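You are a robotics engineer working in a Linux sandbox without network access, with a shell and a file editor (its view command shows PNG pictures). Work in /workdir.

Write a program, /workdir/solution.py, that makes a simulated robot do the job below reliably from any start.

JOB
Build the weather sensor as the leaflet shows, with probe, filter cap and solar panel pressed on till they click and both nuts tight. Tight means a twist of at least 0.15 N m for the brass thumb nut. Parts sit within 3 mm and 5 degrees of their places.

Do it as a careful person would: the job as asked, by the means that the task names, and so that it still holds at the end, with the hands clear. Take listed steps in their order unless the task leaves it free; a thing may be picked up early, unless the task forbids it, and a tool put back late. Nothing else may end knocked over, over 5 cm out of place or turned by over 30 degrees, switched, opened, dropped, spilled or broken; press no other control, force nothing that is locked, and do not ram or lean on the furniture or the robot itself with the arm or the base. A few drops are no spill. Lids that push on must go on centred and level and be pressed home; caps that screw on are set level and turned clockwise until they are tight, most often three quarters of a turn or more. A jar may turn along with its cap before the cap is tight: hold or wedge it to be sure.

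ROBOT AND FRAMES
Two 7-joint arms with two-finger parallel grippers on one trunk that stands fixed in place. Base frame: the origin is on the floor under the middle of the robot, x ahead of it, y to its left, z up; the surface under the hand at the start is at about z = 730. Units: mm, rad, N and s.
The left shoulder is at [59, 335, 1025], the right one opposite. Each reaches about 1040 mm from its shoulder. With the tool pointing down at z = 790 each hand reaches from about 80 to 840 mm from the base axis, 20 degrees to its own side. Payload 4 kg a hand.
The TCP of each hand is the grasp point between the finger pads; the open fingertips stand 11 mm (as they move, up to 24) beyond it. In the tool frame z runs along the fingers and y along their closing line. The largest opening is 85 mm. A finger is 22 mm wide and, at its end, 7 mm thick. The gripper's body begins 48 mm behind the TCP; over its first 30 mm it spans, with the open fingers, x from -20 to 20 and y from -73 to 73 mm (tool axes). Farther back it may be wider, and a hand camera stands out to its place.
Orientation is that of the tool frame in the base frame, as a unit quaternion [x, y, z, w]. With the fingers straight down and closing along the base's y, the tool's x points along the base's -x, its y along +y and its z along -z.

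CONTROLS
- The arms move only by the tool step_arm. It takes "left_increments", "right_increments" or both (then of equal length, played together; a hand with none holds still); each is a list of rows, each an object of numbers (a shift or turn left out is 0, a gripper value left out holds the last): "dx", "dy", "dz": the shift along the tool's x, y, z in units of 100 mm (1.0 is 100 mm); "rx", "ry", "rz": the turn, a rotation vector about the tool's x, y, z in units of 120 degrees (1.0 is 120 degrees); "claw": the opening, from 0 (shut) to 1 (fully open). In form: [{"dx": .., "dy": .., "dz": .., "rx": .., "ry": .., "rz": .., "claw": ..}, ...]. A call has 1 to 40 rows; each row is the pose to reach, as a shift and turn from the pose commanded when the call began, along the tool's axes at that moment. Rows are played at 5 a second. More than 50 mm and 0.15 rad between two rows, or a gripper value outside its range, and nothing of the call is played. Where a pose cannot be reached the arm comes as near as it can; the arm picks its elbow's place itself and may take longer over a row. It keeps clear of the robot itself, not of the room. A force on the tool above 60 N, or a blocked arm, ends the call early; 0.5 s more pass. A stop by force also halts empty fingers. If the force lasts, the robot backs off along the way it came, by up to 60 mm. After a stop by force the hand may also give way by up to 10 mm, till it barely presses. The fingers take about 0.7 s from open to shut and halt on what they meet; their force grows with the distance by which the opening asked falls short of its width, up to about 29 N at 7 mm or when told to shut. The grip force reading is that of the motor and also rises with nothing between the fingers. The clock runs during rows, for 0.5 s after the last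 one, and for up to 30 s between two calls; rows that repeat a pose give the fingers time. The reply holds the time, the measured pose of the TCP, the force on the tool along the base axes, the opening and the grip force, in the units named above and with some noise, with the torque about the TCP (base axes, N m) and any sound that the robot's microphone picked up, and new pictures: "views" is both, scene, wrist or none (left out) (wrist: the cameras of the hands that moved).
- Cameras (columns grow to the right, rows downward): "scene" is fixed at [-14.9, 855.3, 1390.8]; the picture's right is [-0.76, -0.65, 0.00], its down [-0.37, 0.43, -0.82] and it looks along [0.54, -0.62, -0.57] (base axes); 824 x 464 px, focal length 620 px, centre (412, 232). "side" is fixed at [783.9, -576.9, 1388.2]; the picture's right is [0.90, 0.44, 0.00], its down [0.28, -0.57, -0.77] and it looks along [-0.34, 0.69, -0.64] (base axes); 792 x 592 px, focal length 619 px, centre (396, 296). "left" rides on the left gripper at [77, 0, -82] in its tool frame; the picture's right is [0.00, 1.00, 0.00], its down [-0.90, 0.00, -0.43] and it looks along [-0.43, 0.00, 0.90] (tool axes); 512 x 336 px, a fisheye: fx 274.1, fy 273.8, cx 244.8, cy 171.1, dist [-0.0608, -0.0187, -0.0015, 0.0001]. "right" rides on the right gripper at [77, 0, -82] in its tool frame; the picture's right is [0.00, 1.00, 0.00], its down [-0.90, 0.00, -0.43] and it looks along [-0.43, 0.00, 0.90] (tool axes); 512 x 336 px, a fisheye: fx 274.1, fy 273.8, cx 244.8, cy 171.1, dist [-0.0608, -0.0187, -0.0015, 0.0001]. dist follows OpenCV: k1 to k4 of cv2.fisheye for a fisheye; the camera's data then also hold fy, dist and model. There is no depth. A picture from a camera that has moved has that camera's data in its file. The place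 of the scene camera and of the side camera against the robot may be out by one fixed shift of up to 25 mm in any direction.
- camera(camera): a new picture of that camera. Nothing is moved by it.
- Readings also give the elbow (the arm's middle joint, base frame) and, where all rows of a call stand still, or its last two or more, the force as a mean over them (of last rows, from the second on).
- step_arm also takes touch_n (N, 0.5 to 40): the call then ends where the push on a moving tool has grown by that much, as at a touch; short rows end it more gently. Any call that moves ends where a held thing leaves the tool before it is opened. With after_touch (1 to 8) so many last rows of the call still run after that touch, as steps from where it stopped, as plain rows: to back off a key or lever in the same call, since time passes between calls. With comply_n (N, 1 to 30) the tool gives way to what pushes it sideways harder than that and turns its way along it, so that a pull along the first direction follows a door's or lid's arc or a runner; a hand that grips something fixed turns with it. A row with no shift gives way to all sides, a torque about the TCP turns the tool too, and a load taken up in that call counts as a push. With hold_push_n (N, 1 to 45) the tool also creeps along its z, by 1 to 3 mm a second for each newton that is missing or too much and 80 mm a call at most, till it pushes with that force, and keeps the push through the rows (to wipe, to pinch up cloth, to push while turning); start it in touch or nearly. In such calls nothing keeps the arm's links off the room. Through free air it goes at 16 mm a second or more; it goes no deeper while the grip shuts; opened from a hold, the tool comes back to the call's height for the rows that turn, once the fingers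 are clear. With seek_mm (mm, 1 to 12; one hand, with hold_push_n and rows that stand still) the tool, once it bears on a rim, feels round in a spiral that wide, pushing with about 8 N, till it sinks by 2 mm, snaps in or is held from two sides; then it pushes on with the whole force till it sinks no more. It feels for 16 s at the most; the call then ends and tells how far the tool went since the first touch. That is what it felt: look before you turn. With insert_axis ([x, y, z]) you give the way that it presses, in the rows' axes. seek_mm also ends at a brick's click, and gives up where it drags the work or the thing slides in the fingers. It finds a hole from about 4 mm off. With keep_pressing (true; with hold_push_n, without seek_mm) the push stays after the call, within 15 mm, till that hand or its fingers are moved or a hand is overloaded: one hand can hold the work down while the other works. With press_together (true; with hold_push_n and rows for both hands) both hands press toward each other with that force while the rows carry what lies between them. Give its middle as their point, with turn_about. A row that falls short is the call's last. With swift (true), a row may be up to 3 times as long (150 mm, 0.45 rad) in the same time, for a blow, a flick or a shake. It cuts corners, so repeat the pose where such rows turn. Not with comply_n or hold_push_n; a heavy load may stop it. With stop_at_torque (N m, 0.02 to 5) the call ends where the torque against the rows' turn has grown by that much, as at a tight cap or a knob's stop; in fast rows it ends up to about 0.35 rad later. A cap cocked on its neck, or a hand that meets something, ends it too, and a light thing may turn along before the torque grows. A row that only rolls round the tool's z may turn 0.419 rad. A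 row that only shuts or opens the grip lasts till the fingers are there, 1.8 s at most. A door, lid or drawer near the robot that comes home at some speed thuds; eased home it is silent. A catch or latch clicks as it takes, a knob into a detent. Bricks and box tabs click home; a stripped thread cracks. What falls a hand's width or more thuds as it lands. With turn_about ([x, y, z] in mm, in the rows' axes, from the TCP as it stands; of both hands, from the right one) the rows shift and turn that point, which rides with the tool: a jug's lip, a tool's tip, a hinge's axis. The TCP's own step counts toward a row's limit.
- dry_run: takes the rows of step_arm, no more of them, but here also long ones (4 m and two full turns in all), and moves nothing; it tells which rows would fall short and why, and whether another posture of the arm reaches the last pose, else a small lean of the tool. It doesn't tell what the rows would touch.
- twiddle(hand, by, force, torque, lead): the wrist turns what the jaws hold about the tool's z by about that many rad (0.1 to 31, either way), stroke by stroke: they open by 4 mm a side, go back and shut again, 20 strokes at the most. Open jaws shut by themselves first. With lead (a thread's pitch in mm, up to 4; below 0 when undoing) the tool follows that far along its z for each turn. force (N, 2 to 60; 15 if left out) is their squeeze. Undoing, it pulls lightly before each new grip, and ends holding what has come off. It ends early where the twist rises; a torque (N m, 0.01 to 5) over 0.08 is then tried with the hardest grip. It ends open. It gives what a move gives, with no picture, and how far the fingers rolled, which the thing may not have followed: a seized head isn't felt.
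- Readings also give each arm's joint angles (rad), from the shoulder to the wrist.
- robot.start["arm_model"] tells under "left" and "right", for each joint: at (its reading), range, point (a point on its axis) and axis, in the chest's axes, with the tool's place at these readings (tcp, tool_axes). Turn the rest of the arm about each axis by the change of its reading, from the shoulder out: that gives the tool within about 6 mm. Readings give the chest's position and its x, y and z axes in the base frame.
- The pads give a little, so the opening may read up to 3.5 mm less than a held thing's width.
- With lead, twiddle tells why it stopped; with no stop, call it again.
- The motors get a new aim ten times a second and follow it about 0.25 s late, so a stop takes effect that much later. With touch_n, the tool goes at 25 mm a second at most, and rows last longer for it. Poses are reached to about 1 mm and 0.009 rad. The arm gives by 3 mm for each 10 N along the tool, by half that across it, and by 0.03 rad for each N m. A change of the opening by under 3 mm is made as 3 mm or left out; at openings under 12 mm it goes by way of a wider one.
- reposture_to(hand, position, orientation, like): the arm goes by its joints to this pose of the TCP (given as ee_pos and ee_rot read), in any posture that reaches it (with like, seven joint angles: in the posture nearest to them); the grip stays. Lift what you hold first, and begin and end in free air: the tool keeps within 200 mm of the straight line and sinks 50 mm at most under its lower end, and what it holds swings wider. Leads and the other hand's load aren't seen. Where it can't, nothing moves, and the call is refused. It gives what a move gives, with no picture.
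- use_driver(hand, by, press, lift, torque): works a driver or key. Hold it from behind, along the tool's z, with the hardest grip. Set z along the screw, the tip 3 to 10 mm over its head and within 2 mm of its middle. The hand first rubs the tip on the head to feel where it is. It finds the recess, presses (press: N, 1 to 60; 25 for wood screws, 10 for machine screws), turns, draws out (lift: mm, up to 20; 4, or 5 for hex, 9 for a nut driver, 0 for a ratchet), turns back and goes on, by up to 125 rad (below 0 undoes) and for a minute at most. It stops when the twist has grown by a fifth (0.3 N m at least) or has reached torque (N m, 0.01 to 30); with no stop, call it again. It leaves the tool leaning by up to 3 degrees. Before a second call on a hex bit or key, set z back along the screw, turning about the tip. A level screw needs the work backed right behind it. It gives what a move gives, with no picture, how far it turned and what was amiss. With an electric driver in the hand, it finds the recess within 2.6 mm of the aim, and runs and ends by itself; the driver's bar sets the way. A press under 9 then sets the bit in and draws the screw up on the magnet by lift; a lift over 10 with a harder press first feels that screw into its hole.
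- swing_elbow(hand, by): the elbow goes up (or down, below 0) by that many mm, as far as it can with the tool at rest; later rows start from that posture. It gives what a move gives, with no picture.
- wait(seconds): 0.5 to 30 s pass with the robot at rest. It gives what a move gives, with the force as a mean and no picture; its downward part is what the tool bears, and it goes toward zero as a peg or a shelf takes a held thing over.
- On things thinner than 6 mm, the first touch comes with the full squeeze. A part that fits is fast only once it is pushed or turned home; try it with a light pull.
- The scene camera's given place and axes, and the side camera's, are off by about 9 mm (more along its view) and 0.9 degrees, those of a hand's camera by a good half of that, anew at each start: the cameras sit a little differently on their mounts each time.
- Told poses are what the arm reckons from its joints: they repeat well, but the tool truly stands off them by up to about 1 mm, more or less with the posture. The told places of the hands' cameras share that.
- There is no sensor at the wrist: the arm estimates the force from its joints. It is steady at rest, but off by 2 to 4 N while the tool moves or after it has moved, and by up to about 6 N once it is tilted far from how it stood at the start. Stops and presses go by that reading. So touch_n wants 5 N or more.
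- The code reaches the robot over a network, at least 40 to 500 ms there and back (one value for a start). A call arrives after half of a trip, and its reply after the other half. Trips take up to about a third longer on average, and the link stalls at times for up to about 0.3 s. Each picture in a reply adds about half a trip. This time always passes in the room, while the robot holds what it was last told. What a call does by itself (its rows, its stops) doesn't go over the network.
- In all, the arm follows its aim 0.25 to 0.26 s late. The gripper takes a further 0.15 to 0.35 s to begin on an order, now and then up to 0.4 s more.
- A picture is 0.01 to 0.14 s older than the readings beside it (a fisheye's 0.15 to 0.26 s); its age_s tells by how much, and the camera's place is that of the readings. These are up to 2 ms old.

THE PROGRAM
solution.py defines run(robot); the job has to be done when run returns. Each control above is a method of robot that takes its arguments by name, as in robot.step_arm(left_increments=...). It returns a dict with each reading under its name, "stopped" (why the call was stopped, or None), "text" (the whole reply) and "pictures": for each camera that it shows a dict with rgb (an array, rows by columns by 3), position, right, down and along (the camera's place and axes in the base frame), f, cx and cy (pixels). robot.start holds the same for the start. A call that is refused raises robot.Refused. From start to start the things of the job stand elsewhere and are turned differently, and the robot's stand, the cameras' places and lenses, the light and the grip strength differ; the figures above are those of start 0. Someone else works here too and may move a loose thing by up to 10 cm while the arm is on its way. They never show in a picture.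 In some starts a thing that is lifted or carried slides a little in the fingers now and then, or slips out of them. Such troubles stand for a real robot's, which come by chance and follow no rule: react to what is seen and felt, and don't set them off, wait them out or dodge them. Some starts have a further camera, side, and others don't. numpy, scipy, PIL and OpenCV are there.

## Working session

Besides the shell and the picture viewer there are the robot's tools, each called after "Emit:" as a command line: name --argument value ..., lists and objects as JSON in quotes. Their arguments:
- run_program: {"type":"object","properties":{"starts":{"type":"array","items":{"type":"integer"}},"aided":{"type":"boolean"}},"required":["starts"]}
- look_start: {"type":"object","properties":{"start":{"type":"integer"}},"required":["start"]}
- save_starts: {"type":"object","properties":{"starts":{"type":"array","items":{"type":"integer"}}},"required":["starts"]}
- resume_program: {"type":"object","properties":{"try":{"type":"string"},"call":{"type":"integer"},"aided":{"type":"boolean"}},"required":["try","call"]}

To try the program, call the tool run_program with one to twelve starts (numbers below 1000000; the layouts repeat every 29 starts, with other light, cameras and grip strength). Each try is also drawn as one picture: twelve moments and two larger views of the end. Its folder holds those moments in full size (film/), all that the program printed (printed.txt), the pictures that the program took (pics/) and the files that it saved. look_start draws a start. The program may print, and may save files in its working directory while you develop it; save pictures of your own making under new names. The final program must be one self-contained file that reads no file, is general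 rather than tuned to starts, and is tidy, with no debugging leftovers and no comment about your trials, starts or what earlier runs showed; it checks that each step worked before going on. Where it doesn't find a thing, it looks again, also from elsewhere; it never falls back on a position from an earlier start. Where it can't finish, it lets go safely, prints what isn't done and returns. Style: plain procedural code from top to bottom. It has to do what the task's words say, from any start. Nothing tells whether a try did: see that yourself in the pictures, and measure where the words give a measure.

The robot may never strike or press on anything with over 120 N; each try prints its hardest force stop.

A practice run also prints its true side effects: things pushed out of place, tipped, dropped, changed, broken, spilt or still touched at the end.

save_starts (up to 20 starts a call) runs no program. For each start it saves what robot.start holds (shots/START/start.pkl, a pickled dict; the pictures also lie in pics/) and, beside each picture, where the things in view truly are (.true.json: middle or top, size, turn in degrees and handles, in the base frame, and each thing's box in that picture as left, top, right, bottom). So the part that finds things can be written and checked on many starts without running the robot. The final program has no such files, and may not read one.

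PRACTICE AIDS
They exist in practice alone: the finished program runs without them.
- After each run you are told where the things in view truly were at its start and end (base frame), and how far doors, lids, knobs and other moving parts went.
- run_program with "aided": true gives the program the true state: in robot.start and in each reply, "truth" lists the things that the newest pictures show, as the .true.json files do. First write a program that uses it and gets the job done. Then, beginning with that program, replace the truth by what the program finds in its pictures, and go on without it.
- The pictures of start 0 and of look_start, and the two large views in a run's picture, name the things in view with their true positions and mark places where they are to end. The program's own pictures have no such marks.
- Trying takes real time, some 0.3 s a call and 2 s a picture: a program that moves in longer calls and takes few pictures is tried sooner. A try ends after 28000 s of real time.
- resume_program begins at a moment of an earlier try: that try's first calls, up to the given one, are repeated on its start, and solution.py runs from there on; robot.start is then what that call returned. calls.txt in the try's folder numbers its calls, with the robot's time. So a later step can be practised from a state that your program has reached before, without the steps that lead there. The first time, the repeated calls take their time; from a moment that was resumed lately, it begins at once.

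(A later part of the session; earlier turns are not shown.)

```bash
cd /workdir && ls runs | tail -30 && wc -l src/*.py && cat src/50_motion.py
```

```text
021_start163
021_start167
021_start169
022_start201
022_start202
022_start203
022_start204
022_start205
022_start206
022_start207
022_start208
022_start209
022_start210
022_start211
022_start212
023_start207
024_start207
025_start207
026_start149
026_start159
026_start160
026_start162
026_start163
026_start167
026_start169
026_start201
026_start204
026_start207
026_start208
026_start209
   58 src/10_geometry.py
  160 src/20_models.py
  232 src/30_vision.py
  272 src/40_finding.py
  169 src/50_motion.py
  191 src/60_planning.py
  168 src/70_looking.py
  132 src/80_handling.py
  393 src/90_building.py
 1775 total
# ---------------------------------------------------------------- the arms

HANDS = {"left": 1, "right": -1}
OTHER = {"left": "right", "right": "left"}
UPPER_ARM, FOREARM, WRIST_TO_TCP = 420.8, 314.4, 309.5
TRAVEL_Z = TABLE_Z + 185
GIVE = 0.3


def shoulder(job, hand):
    points = np.array(job["start"]["arm_model"][hand]["point"])
    return np.r_[points[0, :2], points[1, 2]] + job["start"]["chest position"]


def arm_frame(job, hand, at, pointing):
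    """With the elbow up: the first six joint angles, and the tool's axes where the seventh is zero."""
    wrist = at - WRIST_TO_TCP * pointing - shoulder(job, hand)
    span, bearing = norm(wrist), math.atan2(wrist[1], wrist[0])
    bend = math.acos(max(-1, min(1, (span ** 2 - UPPER_ARM ** 2 - FOREARM ** 2) / (2 * UPPER_ARM * FOREARM))))
    dip = math.acos(wrist[2] / span) - math.atan2(FOREARM * math.sin(bend), UPPER_ARM + FOREARM * math.cos(bend))
    forearm = turn("z", math.degrees(bearing)) @ turn("y", math.degrees(dip + bend))
    x, y, z = pointing @ forearm[:3, :3]
    twist, flex = math.atan(y / (x + 1e-12)), math.copysign(math.atan2(math.hypot(x, y), z), x)
    axes = forearm @ turn("z", math.degrees(twist)) @ turn("y", math.degrees(flex)) @ turn("z", 180)
    return [-HANDS[hand] * bearing, dip, 0.0, bend, HANDS[hand] * twist, flex], axes


def posture(job, hand, tool):
    joints, axes = arm_frame(job, hand, tool[:3, 3], tool[:3, 2])
    return np.array(joints + [HANDS[hand] * math.radians(heading(axes.T @ tool))])


def stance(job, hand, at, roll, pointing=-UP):
    """The tool pose at a point with the seventh joint at roll, leaning outward as far as the reach asks."""
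    at = np.array(at, float)
    outward = unit((at - shoulder(job, hand)) * [1, 1, 0])
    for lean in np.arange(0, 1.2, 0.01):
        joints, axes = arm_frame(job, hand, at, unit(pointing + lean * outward))
        if joints[3] >= 0.55:
            break
    return frame(at) @ axes @ turn("z", HANDS[hand] * math.degrees(roll))


def rest_place(job, hand):
    return shoulder(job, hand) + [320, 110 * HANDS[hand], -10]


def strain(job, hand, tool):
    """How awkward a tool pose is for an arm; infinite where it is out of reach or too near the resting hand."""
    _, _, _, bend, twist, flex, roll = posture(job, hand, tool)
    apart = norm((carry(tool, np.outer([0, -150, -310], UP)) - rest_place(job, OTHER[hand]))[:, :2], axis=1).min()
    if not (0.42 < bend < 2.4 and abs(flex) < 1.9 and abs(roll) < 2.6 and apart > 230):
        return math.inf
    near_limits = np.maximum(0, [0.7 - bend, bend - 1.9, 0.3 - abs(flex), abs(roll) - 1.8])
    return near_limits @ [8, 6, 8, 2] + 0.1 * abs(roll) + abs(twist)


def tool_pose(job, hand):
    reply = job["reply"]
    return frame(reply[hand + "_ee_pos"], Rotation.from_quat(reply[hand + "_ee_rot"]).as_matrix())


def play(job, hand, poses, opening=None, **options):
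    """Send the tool through poses, one row each, and keep track of the pose that is commanded and of clicks.

    Opening is the width of the fingers for the first row, or a list with a width or None for each row.
    """
    rows = []
    for pose in poses:
        step = to_step(inv(job["aim"][hand]) @ pose) / np.repeat([100, math.radians(120)], 3)
        rows.append(dict(zip(("dx", "dy", "dz", "rx", "ry", "rz"), step.tolist())))
    for row, width in zip(rows, opening if isinstance(opening, list) else [opening]):
        if width is not None:
            row["claw"] = float(np.clip(width / 85, 0, 1))
    reply = job["reply"] = job["robot"].step_arm(**{hand + "_increments": rows}, **options)
    job["clicked"] |= bool(re.search(r"heard:.*(snap|click)", reply["text"]))
    reached = tool_pose(job, hand)
    off = to_step(inv(poses[-1]) @ reached)
    fell_short = norm(off[:3]) > 2.5 + GIVE * 1.5 * options.get("touch_n", 0) or norm(off[3:]) > 0.02
    if reply["stopped"] and "on the row's line" in reply["text"]:
        in_first_row = "row 1 " in reply["stopped"] or np.allclose(poses[0], poses[-1])
        start, end = (job["aim"][hand], poses[0]) if in_first_row else (poses[0], poses[-1])
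        line = to_step(inv(start) @ end)
        reached = start @ from_step(line * ((inv(start) @ reached)[:3, 3] @ line[:3]) / (line[:3] @ line[:3] + 1e-6))
    elif "hold_push_n" in options and not reply["stopped"]:
        reached = reached @ shift(z=GIVE * reply[hand + "_force"][2])
    elif not (reply["stopped"] or fell_short or "out of reach" in reply["text"]):
        reached = poses[-1]
    job["aim"][hand] = reached
    return reply


def between(start, end, pace, turning=0.145):
    """Poses along a straight line, the end included, that are no further apart than a row may be."""
    step = to_step(inv(start) @ end)
    count = max(1, math.ceil(norm(step[:3]) / pace), math.ceil(norm(step[3:]) / turning))
    return [start @ from_step(step * (i + 1) / count) for i in range(count)]


def move(job, hand, goal, pace=35.0, rest=0, **options):
    """Move in a straight line, by pace mm a row, and stand still for some rows."""
    pace = max(pace, norm(goal[:3, 3] - job["aim"][hand][:3, 3]) / (39 - rest))
    return play(job, hand, between(job["aim"][hand], goal, pace) + [goal] * rest, **options)


def unhindered(reply):
    if reply["stopped"]:
        raise RuntimeError(f"a move was stopped: {reply['stopped']}")
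    return reply


def rise(job, hand, by, **options):
    return unhindered(move(job, hand, shift(z=by) @ job["aim"][hand], pace=20, **options))


def lower(job, hand, goal, heights, force):
    """Go straight down through some heights over goal till the tool touches; tell whether it did."""
    reply = play(job, hand, [shift(z=height) @ goal for height in heights], touch_n=force)
    if reply["stopped"] and "as much as was asked" in reply["text"]:
        return True
    unhindered(reply)
    return False


def reposture(job, hand, goal, onward):
    """Go to goal by the joints, with the wrist flexed to the side that suits the onward pose."""
    joints = posture(job, hand, goal)
    flipped = joints - [0, 0, 0, 0, math.copysign(math.pi, joints[4]), 2 * joints[5], math.copysign(math.pi, joints[6])]
    like = min(joints, flipped, key=lambda angles: norm(angles - posture(job, hand, onward)))
    reply = job["reply"] = job["robot"].reposture_to(
        hand=hand, position=goal[:3, 3].tolist(), orientation=Rotation.from_matrix(goal[:3, :3]).as_quat().tolist(),
        like=like.tolist())
    job["aim"][hand] = tool_pose(job, hand) if reply["stopped"] else goal
    unhindered(reply)


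def aloft(job, hand, tool):
    """A tool pose raised clear of everything on the table, and drawn in if the reach asks for that."""
    wrist = carry(tool, -WRIST_TO_TCP * UP) - shoulder(job, hand)
    height = max(wrist[2], TRAVEL_Z + WRIST_TO_TCP * (1 - tool[2, 2]) / 2 - shoulder(job, hand)[2])
    drawn_in = min(1, math.sqrt(720 ** 2 - height ** 2) / norm(wrist[:2]))
    return frame(np.r_[wrist[:2] * drawn_in, height] - wrist) @ tool


def travel(job, hand, goal, **options):
    """Go up, across by the joints, and down to goal."""
    raised, over_goal = aloft(job, hand, job["aim"][hand]), aloft(job, hand, goal)
    if raised[2, 3] > job["aim"][hand][2, 3] + 10:
        unhindered(move(job, hand, raised))
    stops = (raised[:3, 3] + over_goal[:3, 3]) / 2, raised[:3, 3]
    detours = [[stance(job, hand, (*stop[:2], TRAVEL_Z), posture(job, hand, goal)[6] / 2)] for stop in stops]
    for detour in [[], *detours]:
        if norm(to_step(inv(job["aim"][hand]) @ over_goal) * np.repeat([1, 100], 3)) < 15:
            break
        with contextlib.suppress(job["robot"].Refused):
            for pose in detour:
                reposture(job, hand, pose, pose)
            reposture(job, hand, over_goal, goal)
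    else:
        unhindered(move(job, hand, over_goal))
    return unhindered(move(job, hand, goal, **options))


def park(job, hand):
    """Take a hand out of the way, unless it is there."""
    if norm(job["aim"][hand][:3, 3] - rest_place(job, hand)) > 10:
        travel(job, hand, stance(job, hand, rest_place(job, hand), 0.8))
```

```bash
cd /workdir && cat src/60_planning.py
```

```text
# ---------------------------------------------------------------- choosing how to hold a part

ROUND = ("probe", "cap", "spacer", "nut")
HOVER = 55.0
ROD_REACH = 688.0
# A part is moved to lie, to stand or to its seat, in that order.
NEXT = {"lie": "stand", "stand": "seat"}
KEYED = ("foot", "probe", "plate", "roof", "panel")
# The width between the fingers when they close along the part's y and along its x, and how low on it they reach.
HOLDS = {"foot": (17.5, 20.7, 12.5), "plate": (61, 45, 14.5), "roof": (34.7, 22.7, 15), "panel": (70, 40, 11),
         "probe": (16, 16, 15), "cap": (16, 16, 5), "spacer": (12.5, 12.5, 9), "nut": (22.8, 22.8, 7)}


@functools.cache
def holds(kind, cramped=False):
    """The ways to hold a part, the easiest first; where it is cramped there are more, with the fingers less open.

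    Grip is the tool's pose in the part's axes, lean its angle to the part's axis, spread the opening it comes with.
    """
    top, deep, found = 2 * SHAPES[kind]["middle"][2], HOLDS[kind][2], []
    leans, lows, sideways = (10, 20, 30, 40), (deep,), (0,)
    if kind in ROUND:
        leans = (10, 20, 30, 38, 52, 60, 90) + ((120, 128, 142, 150) if kind in ("nut", "cap") else ())
        lows, sideways = (deep, max(deep + 3, 11), 1.5), (0, -3, 3, -6, 6)
        if cramped:
            leans, lows = sorted({*leans, 75, 105, 120}), (*lows, 25 if kind == "probe" else -5)
    if kind in ("plate", "roof"):
        leans, sideways = range(10, 70, 10), (0, -8, 8)
    if kind == "panel":
        leans, lows, sideways = (15, 30, 38, 52, 60, 70, 80, 90, 120), (deep, 3), (0, -8, 8)
    band = np.arange(*{"nut": (4, 14), "probe": (10, 32)}.get(kind, (0, top)), 0.5)
    for lean, low, side in itertools.product((0, *leans, *np.negative(leans)), lows, sideways):
        above = low + 11 * abs(math.sin(math.radians(lean)))
        tip = shift(side, 0, above if abs(lean) <= 90 else top - above) @ turn("y", 180 + lean)
        on_pad = carry(inv(tip), np.outer(band, UP))
        covered = 0.5 * ((on_pad[:, 2] < 0) & (abs(on_pad[:, 0]) < 11)).sum()
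        cost = abs(lean) / 15 + abs(side) / 3 + (low != deep) + max(0, 8 - covered)
        for yaw in range(0, 360, 15 if kind in ROUND else 90) if covered > 2.5 else ():
            width, askew = HOLDS[kind][yaw % 180 != 0], kind == "probe" and yaw % 180 != 0
            found.append(dict(grip=turn("z", yaw) @ tip @ shift(z=-fingertip(width)), width=width, yaw=yaw, lean=lean,
                              cost=cost + 2 * askew, square=lean == 0 and side == 0 and low >= deep))
    # A round part that lies close along something else can only be taken by its two ends.
    offsets = ((0, HOLDS[kind][0] / 2 - 2), (-5, 1), (5, 1), (-7, -1.5), (7, -1.5)) if kind in ROUND else ()
    for (side, depth), yaw, roll in itertools.product(offsets, range(0, 360, 15), (-90, 90)):
        tip = shift(z=top / 2) @ turn("z", yaw) @ turn("y", 90) @ turn("z", roll) @ shift(side, 0, depth)
        found.append(dict(grip=tip @ shift(z=-fingertip(top)), width=top, yaw=yaw, lean=90, cost=11 + abs(side),
                          square=False))
    # A plate or roof that lies upside down is taken by its sloping wall, which the fingers slide onto.
    for yaw, roll in itertools.product(range(0, 360, 90), (-90, 90)) if kind in ("plate", "roof") else ():
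        rim = turn("z", yaw) @ shift(SHAPES[kind]["hull"][:, 0].max() - 1.7, 0, 1.4) @ turn("y", -49) @ turn("z", roll)
        found.append(dict(grip=rim @ shift(z=10 - fingertip(4)), width=4, yaw=yaw, lean=131, cost=9, square=False,
                          slide=13))
    for hold in found:
        hold["spread"] = round(hold["width"] + (7 if cramped else 12 if hold["width"] < 30 else 14))
    return sorted(found, key=lambda hold: hold["cost"])


def scene(job, without=None):
    """The board and all the parts whose places are known."""
    parts = [job["board"], job["foot"]] + job["loose"]
    return [member for part in parts if part is not without for member in members(part)]


def backdrop(job, area):
    """The height of what stands behind the board: the leaflet, a heap of cloth to its right, and the wall."""
    behind, along, _ = (area - job["board"]["pose"][:3, 3] - [BOARD_SIZE[0] / 2, 0, 0]).transpose(2, 0, 1)
    leaflet = 3 * np.clip(behind, 0, 110) * (along > 70)
    cloth = 1.2 * np.sqrt(np.maximum(0, 105 ** 2 - (behind - 105) ** 2 - (along + 88) ** 2))
    return (TABLE_Z + leaflet + cloth + 1000 * (behind > 185)).astype(np.float32)


def relief(job, without):
    """Maps of the height of all that a hand must keep off, widened by nothing, by a little and by more."""
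    area = grid(job["board"]["pose"][:3, 3], (900, 1400), 1.0)
    heights = backdrop(job, area)
    for part in scene(job, without):
        cells = np.maximum(carry(part["pose"], SHAPES[part["kind"]]["hull"]) - area[0, 0], 12).astype(int)
        window = tuple(slice(low - 12, high + 12) for low, high in zip(cells.min(0)[:2], cells.max(0)))
        heights[window] = np.maximum(heights[window], ground([part], area[window]))
    discs = [cv2.getStructuringElement(cv2.MORPH_ELLIPSE, (size, size)) for size in (3, 7, 17)]
    return area[0, 0], np.dstack([cv2.dilate(heights, disc) for disc in discs])


def crowding(heights, points):
    """How closely the things of a relief stand around the points; infinite where they would touch."""
    corner, maps = heights
    cells = np.clip((points - corner)[:, :2].round().astype(int), 0, np.array(maps.shape[:2]) - 1)
    touches = (maps[cells[:, 0], cells[:, 1]] > points[:, 2:] - 0.1).any(0)
    return math.inf if touches[0] else 3 * touches[1] + 1.5 * touches[2]


def effort(job, heights, hand, hold, pose, above):
    """The cost of bringing a hand down from some mm above to hold a part at a pose."""
    tool = pose @ hold["grip"]
    cost = strain(job, hand, tool)
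    if cost < math.inf:
        cost = max(cost, strain(job, hand, shift(z=above) @ tool))
        cost += crowding(heights, carry(tool, hand_points(hold["spread"])))
    return cost


def levelled(part):
    """A round part's pose, spun so that its y axis is level; a spacer's with either end on top."""
    pose, kind = part["pose"], part["kind"]
    if kind in ROUND and abs(pose[2, 2]) < 0.995:
        pose = pose @ turn("z", math.degrees(math.atan2(pose[2, 1], pose[2, 0])))
    ends = [pose, turned_over(dict(part, pose=pose))["pose"]] if kind == "spacer" else [pose]
    return [end for end in ends if kind != "spacer" or end[2, 2] > -0.3]


def free_spots(job, heights, part):
    """Places on the board, in easy reach of the building hand, where a part can be set down and taken again."""
    radius = norm(SHAPES[part["kind"]]["hull"][:, :2], axis=1).max()
    corner, maps = heights
    to_edge = cv2.distanceTransform((abs(maps[..., 0] - BOARD_Z) < 2).astype(np.uint8), cv2.DIST_L2, 5)[::5, ::5]
    to_thing = cv2.distanceTransform((maps[..., 0] < BOARD_Z + 2).astype(np.uint8), cv2.DIST_L2, 5)[::5, ::5]
    places = corner[:2] + 5 * np.dstack(np.indices(to_edge.shape))
    reach = norm(places - shoulder(job, job["builder"])[:2], axis=2)
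    way = norm(places - middle(part)[:2], axis=2)
    if part["kind"] == "foot":
        room = to_edge > 0.9 * radius
        scores = -way - 3 * np.maximum(0, reach + ROD_X - ROD_REACH + 5)
    else:
        room = (to_edge > max(35, 0.55 * radius)) & (to_thing > 0.82 * radius)
        to_foot = norm(places - middle(job["foot"])[:2], axis=2)
        scores = 3 * np.minimum(to_thing, max(60, radius + 12)) + np.minimum(to_foot, 190)
        scores -= 0.3 * way + 3 * np.maximum(0, reach - 670)
    scores = np.where(room, scores + 1000, -1)
    return [places[row, column] for _, row, column in peaks(scores[None], 24, 4) if scores[row, column] > 0]


def ways_to_pick(job, heights, part, purpose, cramped=False, count=200):
    """The easiest ways to take hold of a part that also allow what is to be done with it. Mishaps shuffle them."""
    picks, chance = [], np.random.default_rng(job["mishaps"])
    purpose = "seat" if "on_rods" in part else purpose
    for hold, pose in itertools.product(holds(part["kind"], cramped), levelled(part)):
        fits = {"seat": hold["square"], "stand": abs(hold["lean"]) <= 60, "lie": abs(hold["lean"]) > 45}[purpose]
        _, askew, pointing = pose[2] @ hold["grip"][:, :3]
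        level = part["kind"] in SQUARES or abs(askew) < 0.22 + 0.05 * job["mishaps"]
        if fits and level and pointing < -0.45 and len(picks) < count:
            for hand in [job["builder"]] if purpose == "seat" else HANDS:
                cost = hold["cost"] + 8 * abs(askew) + effort(job, heights, hand, hold, pose, HOVER)
                cost += max(0, job["mishaps"] - 1) * chance.random()
                picks += [dict(hand=hand, hold=hold, pose=pose, cost=cost)] if cost < math.inf else []
    return sorted(picks, key=lambda pick: pick["cost"])[:60]


def goals(job, heights, part, seat, purpose):
    """The poses that a part may be brought to for a purpose, each with the cost of going on from there."""
    kind = part["kind"]
    if purpose == "seat":
        yaws = range(0, 360, 180 if kind in KEYED else 15)
        return [] if seat is None else [(seat @ turn("z", yaw), 0) for yaw in yaws]
    tipped, found = turn("y", 51 if kind == "panel" else 90) @ frame(-SHAPES[kind]["middle"]), []
    if kind in SQUARES:
        # Let go like this, on one edge, it topples the right way up.
        edge = shift(SHAPES[kind]["hull"][:, 0].max())
        tipped = edge @ turn("y", 66) @ inv(edge)
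    for rank, spot in enumerate(free_spots(job, heights, part)):
        for yaw in [heading(part["pose"])] if kind == "foot" else range(0, 360, 30):
            pose = shift(*spot, BOARD_Z) @ turn("z", yaw)
            if purpose == "lie":
                pose = pose @ shift(z=-carry(tipped, SHAPES[kind]["hull"])[:, 2].min()) @ tipped
            picks = ways_to_pick(job, heights, dict(kind=kind, pose=pose), NEXT[purpose], count=6)
            if purpose == "stand" and kind in KEYED:
                # At the seat, the rods leave the fingers room only across their line.
                picks = [pick for pick in picks if pick["hold"]["yaw"] % 180 == 0]
            onward = picks[0]["cost"] if picks else 30
            found.append((pose, rank + onward + crowding(heights, carry(pose, SHAPES[kind]["hull"]) + 2 * UP)))
    return found


def plan(job, part, seat, given=None):
    """The best hand, hold and goal for a part: its seat if one grip gets it there, or else a better place to lie."""
    heights, best = relief(job, part), dict(cost=math.inf)
    for cramped, purpose in itertools.product((False, True), ("seat", "stand", "lie")):
        picks = [dict(given, cost=0)] if given else ways_to_pick(job, heights, part, purpose, cramped)
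        for pick, (goal, onward) in itertools.product(picks, picks and goals(job, heights, part, seat, purpose)):
            for spin in (-pick["hold"]["yaw"], 180 - pick["hold"]["yaw"]) if purpose == "lie" else (0,):
                pose, cost = goal @ turn("z", spin), pick["cost"] + onward
                if cost < best["cost"]:
                    above = max(50, (BOARD_Z + ROD_TOP + 14 - pose[2, 3]) * (purpose == "seat"))
                    cost += effort(job, heights, pick["hand"], pick["hold"], shift(z=1.5) @ pose, above)
                if cost < best["cost"]:
                    cost += 0.3 * norm(to_step(inv(pick["pose"]) @ pose)[3:])
                    best = min(best, dict(pick, cost=cost, goal=pose), key=lambda way: way["cost"])
        if best["cost"] < math.inf:
            return dict(best, purpose=purpose)
    return None
```

```bash
cd /workdir && cat src/70_looking.py src/80_handling.py
```

```text
# ---------------------------------------------------------------- looking around

# Points to look at, from the middle of the board, each with the roll of the wrist.
SURVEY = {"right": [(-150, -330, 2.3), (-150, -130, 2.2), (-40, -220, 1.4), (100, -270, 0.9), (130, -120, 0.1),
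                    (110, -340, -0.2)],
          "left": [(-150, 420, 2.3), (-150, 240, 2.3), (-150, 60, 2.2), (20, 220, 1.2), (20, 440, 0.0), (130, 280, 0.0),
                   (130, 60, 0.2)]}
# Places around the board, from its middle, that a dropped part may roll to.
OUTSKIRTS = [(-240, -160), (-240, 130), (-240, -450), (-240, 430), (60, -500), (30, 500), (220, -350)]


def view_of(job, hand):
    reply = job["reply"]
    return make_view(hand, reply["pictures"][hand], tool_pose(job, hand), reply[hand + "_opening"])


def look_at(job, hand, point, roll, aside=0):
    """A view of a point from well above it, with the hand kept in front of what stands behind the board."""
    at = np.r_[min(point[0], job["board"]["pose"][0, 3] + 40), point[1] + aside, TRAVEL_Z + 15]
    pointing = unit(np.r_[point[:2], BOARD_Z - 100] - at)
    park(job, OTHER[hand])
    travel(job, hand, stance(job, hand, at, roll, pointing), opening=85, views="wrist")
    return view_of(job, hand)


def survey(job, offset):
    centre = job["board"]["pose"][:3, 3]
    return [look_at(job, hand, centre + [x + offset, y + offset, 0], roll - offset / 100)
            for hand, points in SURVEY.items() for x, y, roll in points]


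def whole_area(job):
    return grid(job["board"]["pose"][:3, 3] + [-20, 20, BOARD_Z - TABLE_Z], (480, 1040))


def missing(job, kinds):
    """How many parts of each of these kinds are still needed and have no known place."""
    known = [part["kind"] for part in job["loose"] + job["foot"]["riders"]]
    counts = {kind: [step[0] for step in STEPS].count(kind) - known.count(kind) for kind in kinds}
    return {kind: count for kind, count in counts.items() if count > 0}


def foot_views(job, rolls, height=TRAVEL_Z):
    hand = job["builder"] = min(HANDS, key=lambda hand: norm(shoulder(job, hand) - middle(job["foot"])))
    park(job, OTHER[hand])
    above, views = np.r_[middle(job["foot"])[:2], height], []
    for roll in rolls:
        travel(job, hand, stance(job, hand, above, roll), opening=85, rest=1, views="wrist")
        views.append(view_of(job, hand))
    return views


def by_rod_tips(job, view, foot):
    """The foot's pose as the tips of its rods show it, if both are in full sight: the plates on it have some play."""
    riders, offsets = members(foot)[1:], [shift(*nearby[:3, 3] / 3) for nearby in NEARBY[:5]]
    tips = best_fit(job, [view], dict(kind="rod tips", pose=foot["pose"]), riders, np.divide(STANDING, 10), offsets)
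    whole = in_sight(job, view, carry(tips["pose"], SHAPES["rod tips"]["hull"]), riders).all()
    note('tips',whole,'%.2f'%tips["score"],delta(foot["pose"],tips["pose"]))
    return tips["pose"] if whole and tips["score"] > 0.55 else foot["pose"]


def check_foot(job, view, newest=None):
    """Follow small moves of the foot. Newest is a part that may have been built on since the last look."""
    foot, others, tries = job["foot"], scene(job, job["foot"]), []
    wider = [shift(x, y) for x in range(-8, 9, 4) for y in range(-8, 9, 4)]
    for offsets, enough in ((NEARBY[:1], 0.55), (NEARBY[1:], 0.42), (wider, 0)):
        for more in ([newest], []) if newest else ([],):
            guess = dict(foot, riders=foot["riders"] + more)
            tries.append(best_fit(job, [view], guess, others, [3, 3, 0.05, 0.0005, 0.0005, 0.05], offsets))
        seen = best_of(tries)
        if seen["score"] > enough:
            break
    note('foot',[view],[seen],others,'%.2f'%seen["score"],len(tries),delta(foot["pose"],seen["pose"]))
    if seen["score"] < 0.33:
        job["lost"]["foot"] = middle(foot)
        raise RuntimeError("the foot is not where it was")
    covered = any(rider["kind"] == "plate" for rider in seen["riders"])
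    foot["pose"] = by_rod_tips(job, view, seen) if covered else seen["pose"]


def take_stock(job):
    """Find the board, the foot and the parts, and learn from them how the cameras sit on the hands."""
    job["board"] = find_board(job, [view_of(dict(reply=job["start"]), hand) for hand in HANDS])
    for hand in HANDS:
        travel(job, hand, stance(job, hand, rest_place(job, hand), 2.3))
    views, squares = [], []
    for offset in (0, 40, -20):
        views += survey(job, offset)
        job["board"] = find_board(job, views)
        calibrate(job, views, [job["board"]], (14, 14, 10, 8, 6, 4, 3, 2))
        squares = find(job, views, dict(foot=1, roof=1, plate=3), whole_area(job), [])
        if len(squares) > 2 and squares[0]["kind"] == "foot":
            break
    else:
        raise LookupError("the foot was not found")
    calibrate(job, views, squares, (8, 6, 6, 4, 4, 3, 3, 2, 2, 2))
    job["foot"] = dict(squares[0], riders=[])
    close = foot_views(job, (-1.4, 0.1, 1.7), BOARD_Z + 150)
    if min(best_fit(job, [view], job["foot"], [], LOOSE, NEARBY[:5])["score"] for view in close) < 0.33:
        raise RuntimeError("the foot is not where it was")
    calibrate(job, views + 2 * close, [job["foot"]] + squares[1:], (5, 4, 3, 3, 2, 2, 2))
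    job["board"] = fit(job, views, job["board"], squares, STANDING)
    job["loose"] = find(job, views + close, missing(job, ("roof", "plate", *SPOTS)), whole_area(job), scene(job))
    return True


def search(job, kind, around, views):
    """Look for a part near where it was last, on the table and on the sensor. The list has it, or is empty."""
    hand = min(HANDS, key=lambda hand: norm(shoulder(job, hand) - around))
    others = scene(job)
    areas = [grid(np.r_[around[:2], BOARD_Z], 440 if kind in SQUARES else 340)]
    if views:
        deck = ground(others, carry(job["foot"]["pose"], (0, 38, 0)))
        areas.append(grid(np.r_[middle(job["foot"])[:2], deck], 260 if kind in SQUARES else 140))
        areas.append(grid(np.r_[middle(job["foot"])[:2], BOARD_Z + ROD_TOP - 10], 260 if kind in SQUARES else 100))
    for looks, least in ((((0.2, -50), (1.7, 50)), SURE), (((-1.3, 0), (2.4, -30)), DOUBTFUL)):
        views = views + [look_at(job, hand, around, roll, aside) for roll, aside in looks]
        found = [part for area in areas for part in find(job, views, {kind: 1}, area, others)]
        if kind in SQUARES and not any(part["score"] > 0.65 for part in found):
            found += find_fallen(job, views, kind, around, others)
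        note('search',kind,views,found[:],others,str([(middle(p).round().tolist(),round(angle(p['pose'][:3,2],UP)),round(float(p['score']),2)) for p in sorted(found,key=lambda p:-p['score'])[:2]]))
        if any(part["score"] > least for part in found):
            return [best_of(found)]
    return []


def find_foot_again(job):
    """Look for the foot near where it was, by the outline of the topmost plate on it if there is one."""
    foot, others = job["foot"], scene(job, job["foot"])
    top = [part for part in members(foot) if part["kind"] in SQUARES][-1]
    around, views = np.r_[job["lost"]["foot"][:2], top["pose"][2, 3]], []
    for looks in (((0.2, -50), (1.7, 50)), ((-1.3, 0), (2.4, -30))):
        views += [look_at(job, job["builder"], around, roll, aside) for roll, aside in looks]
        guesses = [dict(foot, pose=pose @ turn("z", yaw) @ inv(top["pose"]) @ foot["pose"]) for yaw in (0, 180)
                   for poses in square_guesses(job, views, top["kind"], grid(around, 440), []) for pose in poses]
        guesses = [guess for guess in guesses if guess["pose"][:3, 0] @ foot["pose"][:3, 0] > 0]
        seen = best_of(best_fit(job, views, fit(job, views, guess, others, STANDING), others, STANDING, NEARBY[:1])
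                       for guess in [foot] + guesses)
        note('foot again',views,[seen],others,'%.2f'%seen["score"],delta(foot["pose"],seen["pose"]))
        if seen["score"] > 0.42:
            foot["pose"] = seen["pose"]
            del job["lost"]["foot"]
            check_foot(job, foot_views(job, (0.1,))[0])
            return
    raise RuntimeError("the foot was not found again")


def search_everywhere(job, kind):
    """Take stock of the loose parts anew. If none of a kind turns up, seek it all over the table and on the sensor."""
    job["surveys"] += 1
    if job["surveys"] > 3:
        raise LookupError(f"no {kind} was found")
    views = survey(job, (-20, 40, 15)[job["surveys"] % 3])
    job["loose"] = []
    job["loose"] = find(job, views, missing(job, ("roof", "plate", *SPOTS)), whole_area(job), scene(job))
    note('survey',stock(job))
    if any(part["kind"] == kind for part in job["loose"]):
        return
    found = []
    for x, y in OUTSKIRTS if job["surveys"] % 2 else ():
        if not any(part["score"] > SURE for part in found):
            found += search(job, kind, job["board"]["pose"][:3, 3] + [x, y + 10 * job["surveys"], 0], [])
    if found:
        job["loose"].append(best_of(found))
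    else:
        job["lost"][kind] = middle(job["foot"])


# ---------------------------------------------------------------- taking and setting down


def forget(job, part):
    job["loose"] = [other for other in job["loose"] if other is not part]


def lose(job, part):
    """Give up a part's place, and keep in mind where to look for it."""
    forget(job, part)
    job["lost"][part["kind"]] = middle(part)


def same_place(kind, a, b):
    off, centre = inv(a) @ b, SHAPES[kind]["middle"]
    turned = abs(heading(off)) if kind in KEYED and a[2, 2] > 0.9 else 0
    return norm(carry(off, centre) - centre) < 2.5 and angle(off[:3, 2], UP) < 8 and turned < 8


def refit(job, views, part):
    """A part that was found from afar, fitted to close views of it."""
    kind, others = part["kind"], scene(job, part)
    standing = abs(part["pose"][2, 2]) > 0.9999
    freedom = STANDING if standing else LOOSE
    seen = best_fit(job, views, part, others, freedom, NEARBY[:5])
    if kind in STRIPES:
        seen = best_fit(job, views, right_way_round(job, views, seen, others), others, freedom, NEARBY[:5])
    if not standing or (seen["score"] < 0.45 and len(views) > 1):
        seen = settle(job, views, seen, others)
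    if kind == "probe":
        freedom = STANDING if seen["pose"][2, 2] > 0.9999 else LOOSE
        seen = best_spin(job, views, seen, others, freedom, range(-84, 96, 12))
    return dict(seen, score=support(job, views[-1:], seen, others))


def inspect(job, part, way):
    """Hover over a part and fit it anew. Tell whether it lies as the way of taking it assumes."""
    hand, kind, views = way["hand"], part["kind"], part.get("views", [])[-2:]
    park(job, OTHER[hand])
    hover = shift(z=HOVER) @ way["pose"] @ way["hold"]["grip"]
    if not views and (part["pose"][2, 2] < 0.9999 or kind in ("probe", "nut")):
        roll = posture(job, hand, hover)[6]
        views.append(look_at(job, hand, middle(part), roll - math.copysign(1.5, roll)))
    travel(job, hand, hover, opening=way["hold"]["spread"], rest=2, views="wrist")
    views.append(view_of(job, hand))
    seen = refit(job, views, part)
    note('inspect',kind,views,[seen],scene(job,part),'%.2f'%seen["score"],delta(part["pose"],seen["pose"]))
    if seen["score"] < FAINT.get(kind, 0.35):
        lose(job, part)
        raise RuntimeError(f"the {kind} is not where it was")
    as_assumed = same_place(kind, part["pose"], seen["pose"])
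    way["pose"] = seen["pose"] @ inv(part["pose"]) @ way["pose"]
    if kind in ROUND and abs(seen["pose"][2, 2]) < 0.995:
        way["pose"] = min(levelled(seen), key=lambda pose: norm(pose - way["pose"]))
    part.update(seen, views=views)
    return as_assumed


def grasp(job, part, way):
    """Take hold of the part below the hand, and lift it."""
    hand, hold, grip = way["hand"], way["hold"], way["pose"] @ way["hold"]["grip"]
    lose(job, part)
    start = grip @ shift(z=-hold.get("slide", 0))
    unhindered(move(job, hand, shift(z=HOVER - 8) @ start))
    if lower(job, hand, start, np.linspace(HOVER - 13, 0, 10), 9) and job["aim"][hand][2, 3] > start[2, 3] + 3:
        raise RuntimeError(f"the fingers met something on the way to the {part['kind']}")
    if "slide" in hold:
        move(job, hand, grip, pace=4, touch_n=9)
    tool = tool_pose(job, hand)
    opening = play(job, hand, [job["aim"][hand]] * 2, opening=0)[hand + "_opening"]
    note('grasp',opening,delta(grip,tool))
    if not hold["width"] - 4 < opening < hold["width"] + 2:
        raise RuntimeError(f"the fingers shut to {opening:.0f} mm on the {part['kind']}")
    off = to_step(inv(tool) @ grip) * [1, 0, 1, 0, 1, 0]
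    job["held"] = dict(kind=part["kind"], hand=hand, hold=dict(hold, grip=hold["grip"] @ inv(from_step(off))))
    del job["lost"][part["kind"]]
    rise(job, hand, 6 if part["kind"] == "foot" else HOVER)


def load(job):
    """The held part, where it is now."""
    held = job["held"]
    return dict(kind=held["kind"], pose=tool_pose(job, held["hand"]) @ inv(held["hold"]["grip"]))


def release(job):
    """Let go; the part counts as lost until its place is confirmed."""
    held = job["held"]
    lose(job, load(job))
    job["held"] = None
    play(job, held["hand"], [job["aim"][held["hand"]]] * 2, opening=held["hold"]["spread"])


def set_down(job, goal):
    hand, kind, hold = job["held"]["hand"], job["held"]["kind"], job["held"]["hold"]
    tool = goal @ hold["grip"]
    if kind == "foot":
        move(job, hand, shift(z=6) @ tool, pace=4, touch_n=8)
        lower(job, hand, job["aim"][hand], np.arange(-1.5, -10, -1.5), 5)
    else:
        travel(job, hand, shift(z=25) @ tool, rest=1)
        lower(job, hand, tool, [20, 15, 11, 8, *np.arange(6, -4, -1.5)], 6)
    note('set down',delta(tool,tool_pose(job,hand)))
    release(job)
    if "slide" in hold:
        move(job, hand, job["aim"][hand] @ shift(z=-3 * hold["slide"]), pace=8)
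    rise(job, hand, 50)
    if kind != "foot" and not (kind in SQUARES and goal[2, 2] < 0.9):
        del job["lost"][kind]
        job["loose"].append(dict(kind=kind, pose=goal))


def recover(job):
    """After a mishap: set down what is still held, and get both hands clear."""
    held = job["held"]
    if held:
        job["reply"] = job["robot"].wait(seconds=1)
        if job["reply"][held["hand"] + "_opening"] < 2:
            lose(job, load(job))
            job["held"] = None
        else:
            way = plan(job, load(job), None, dict(held, pose=load(job)["pose"]))
            spot = free_spots(job, relief(job, None), load(job))[0]
            straight_down = stance(job, held["hand"], (*spot, BOARD_Z + 28), 0.0) @ inv(held["hold"]["grip"])
            set_down(job, way["goal"] if way else straight_down)
    for hand in HANDS:
        if job["aim"][hand][2, 3] < TRAVEL_Z - 10:
            if job["reply"][hand + "_grip_force"] > 5:
                play(job, hand, [job["aim"][hand]] * 2, opening=job["reply"][hand + "_opening"] + 9)
            move(job, hand, aloft(job, hand, job["aim"][hand]), pace=15)
```

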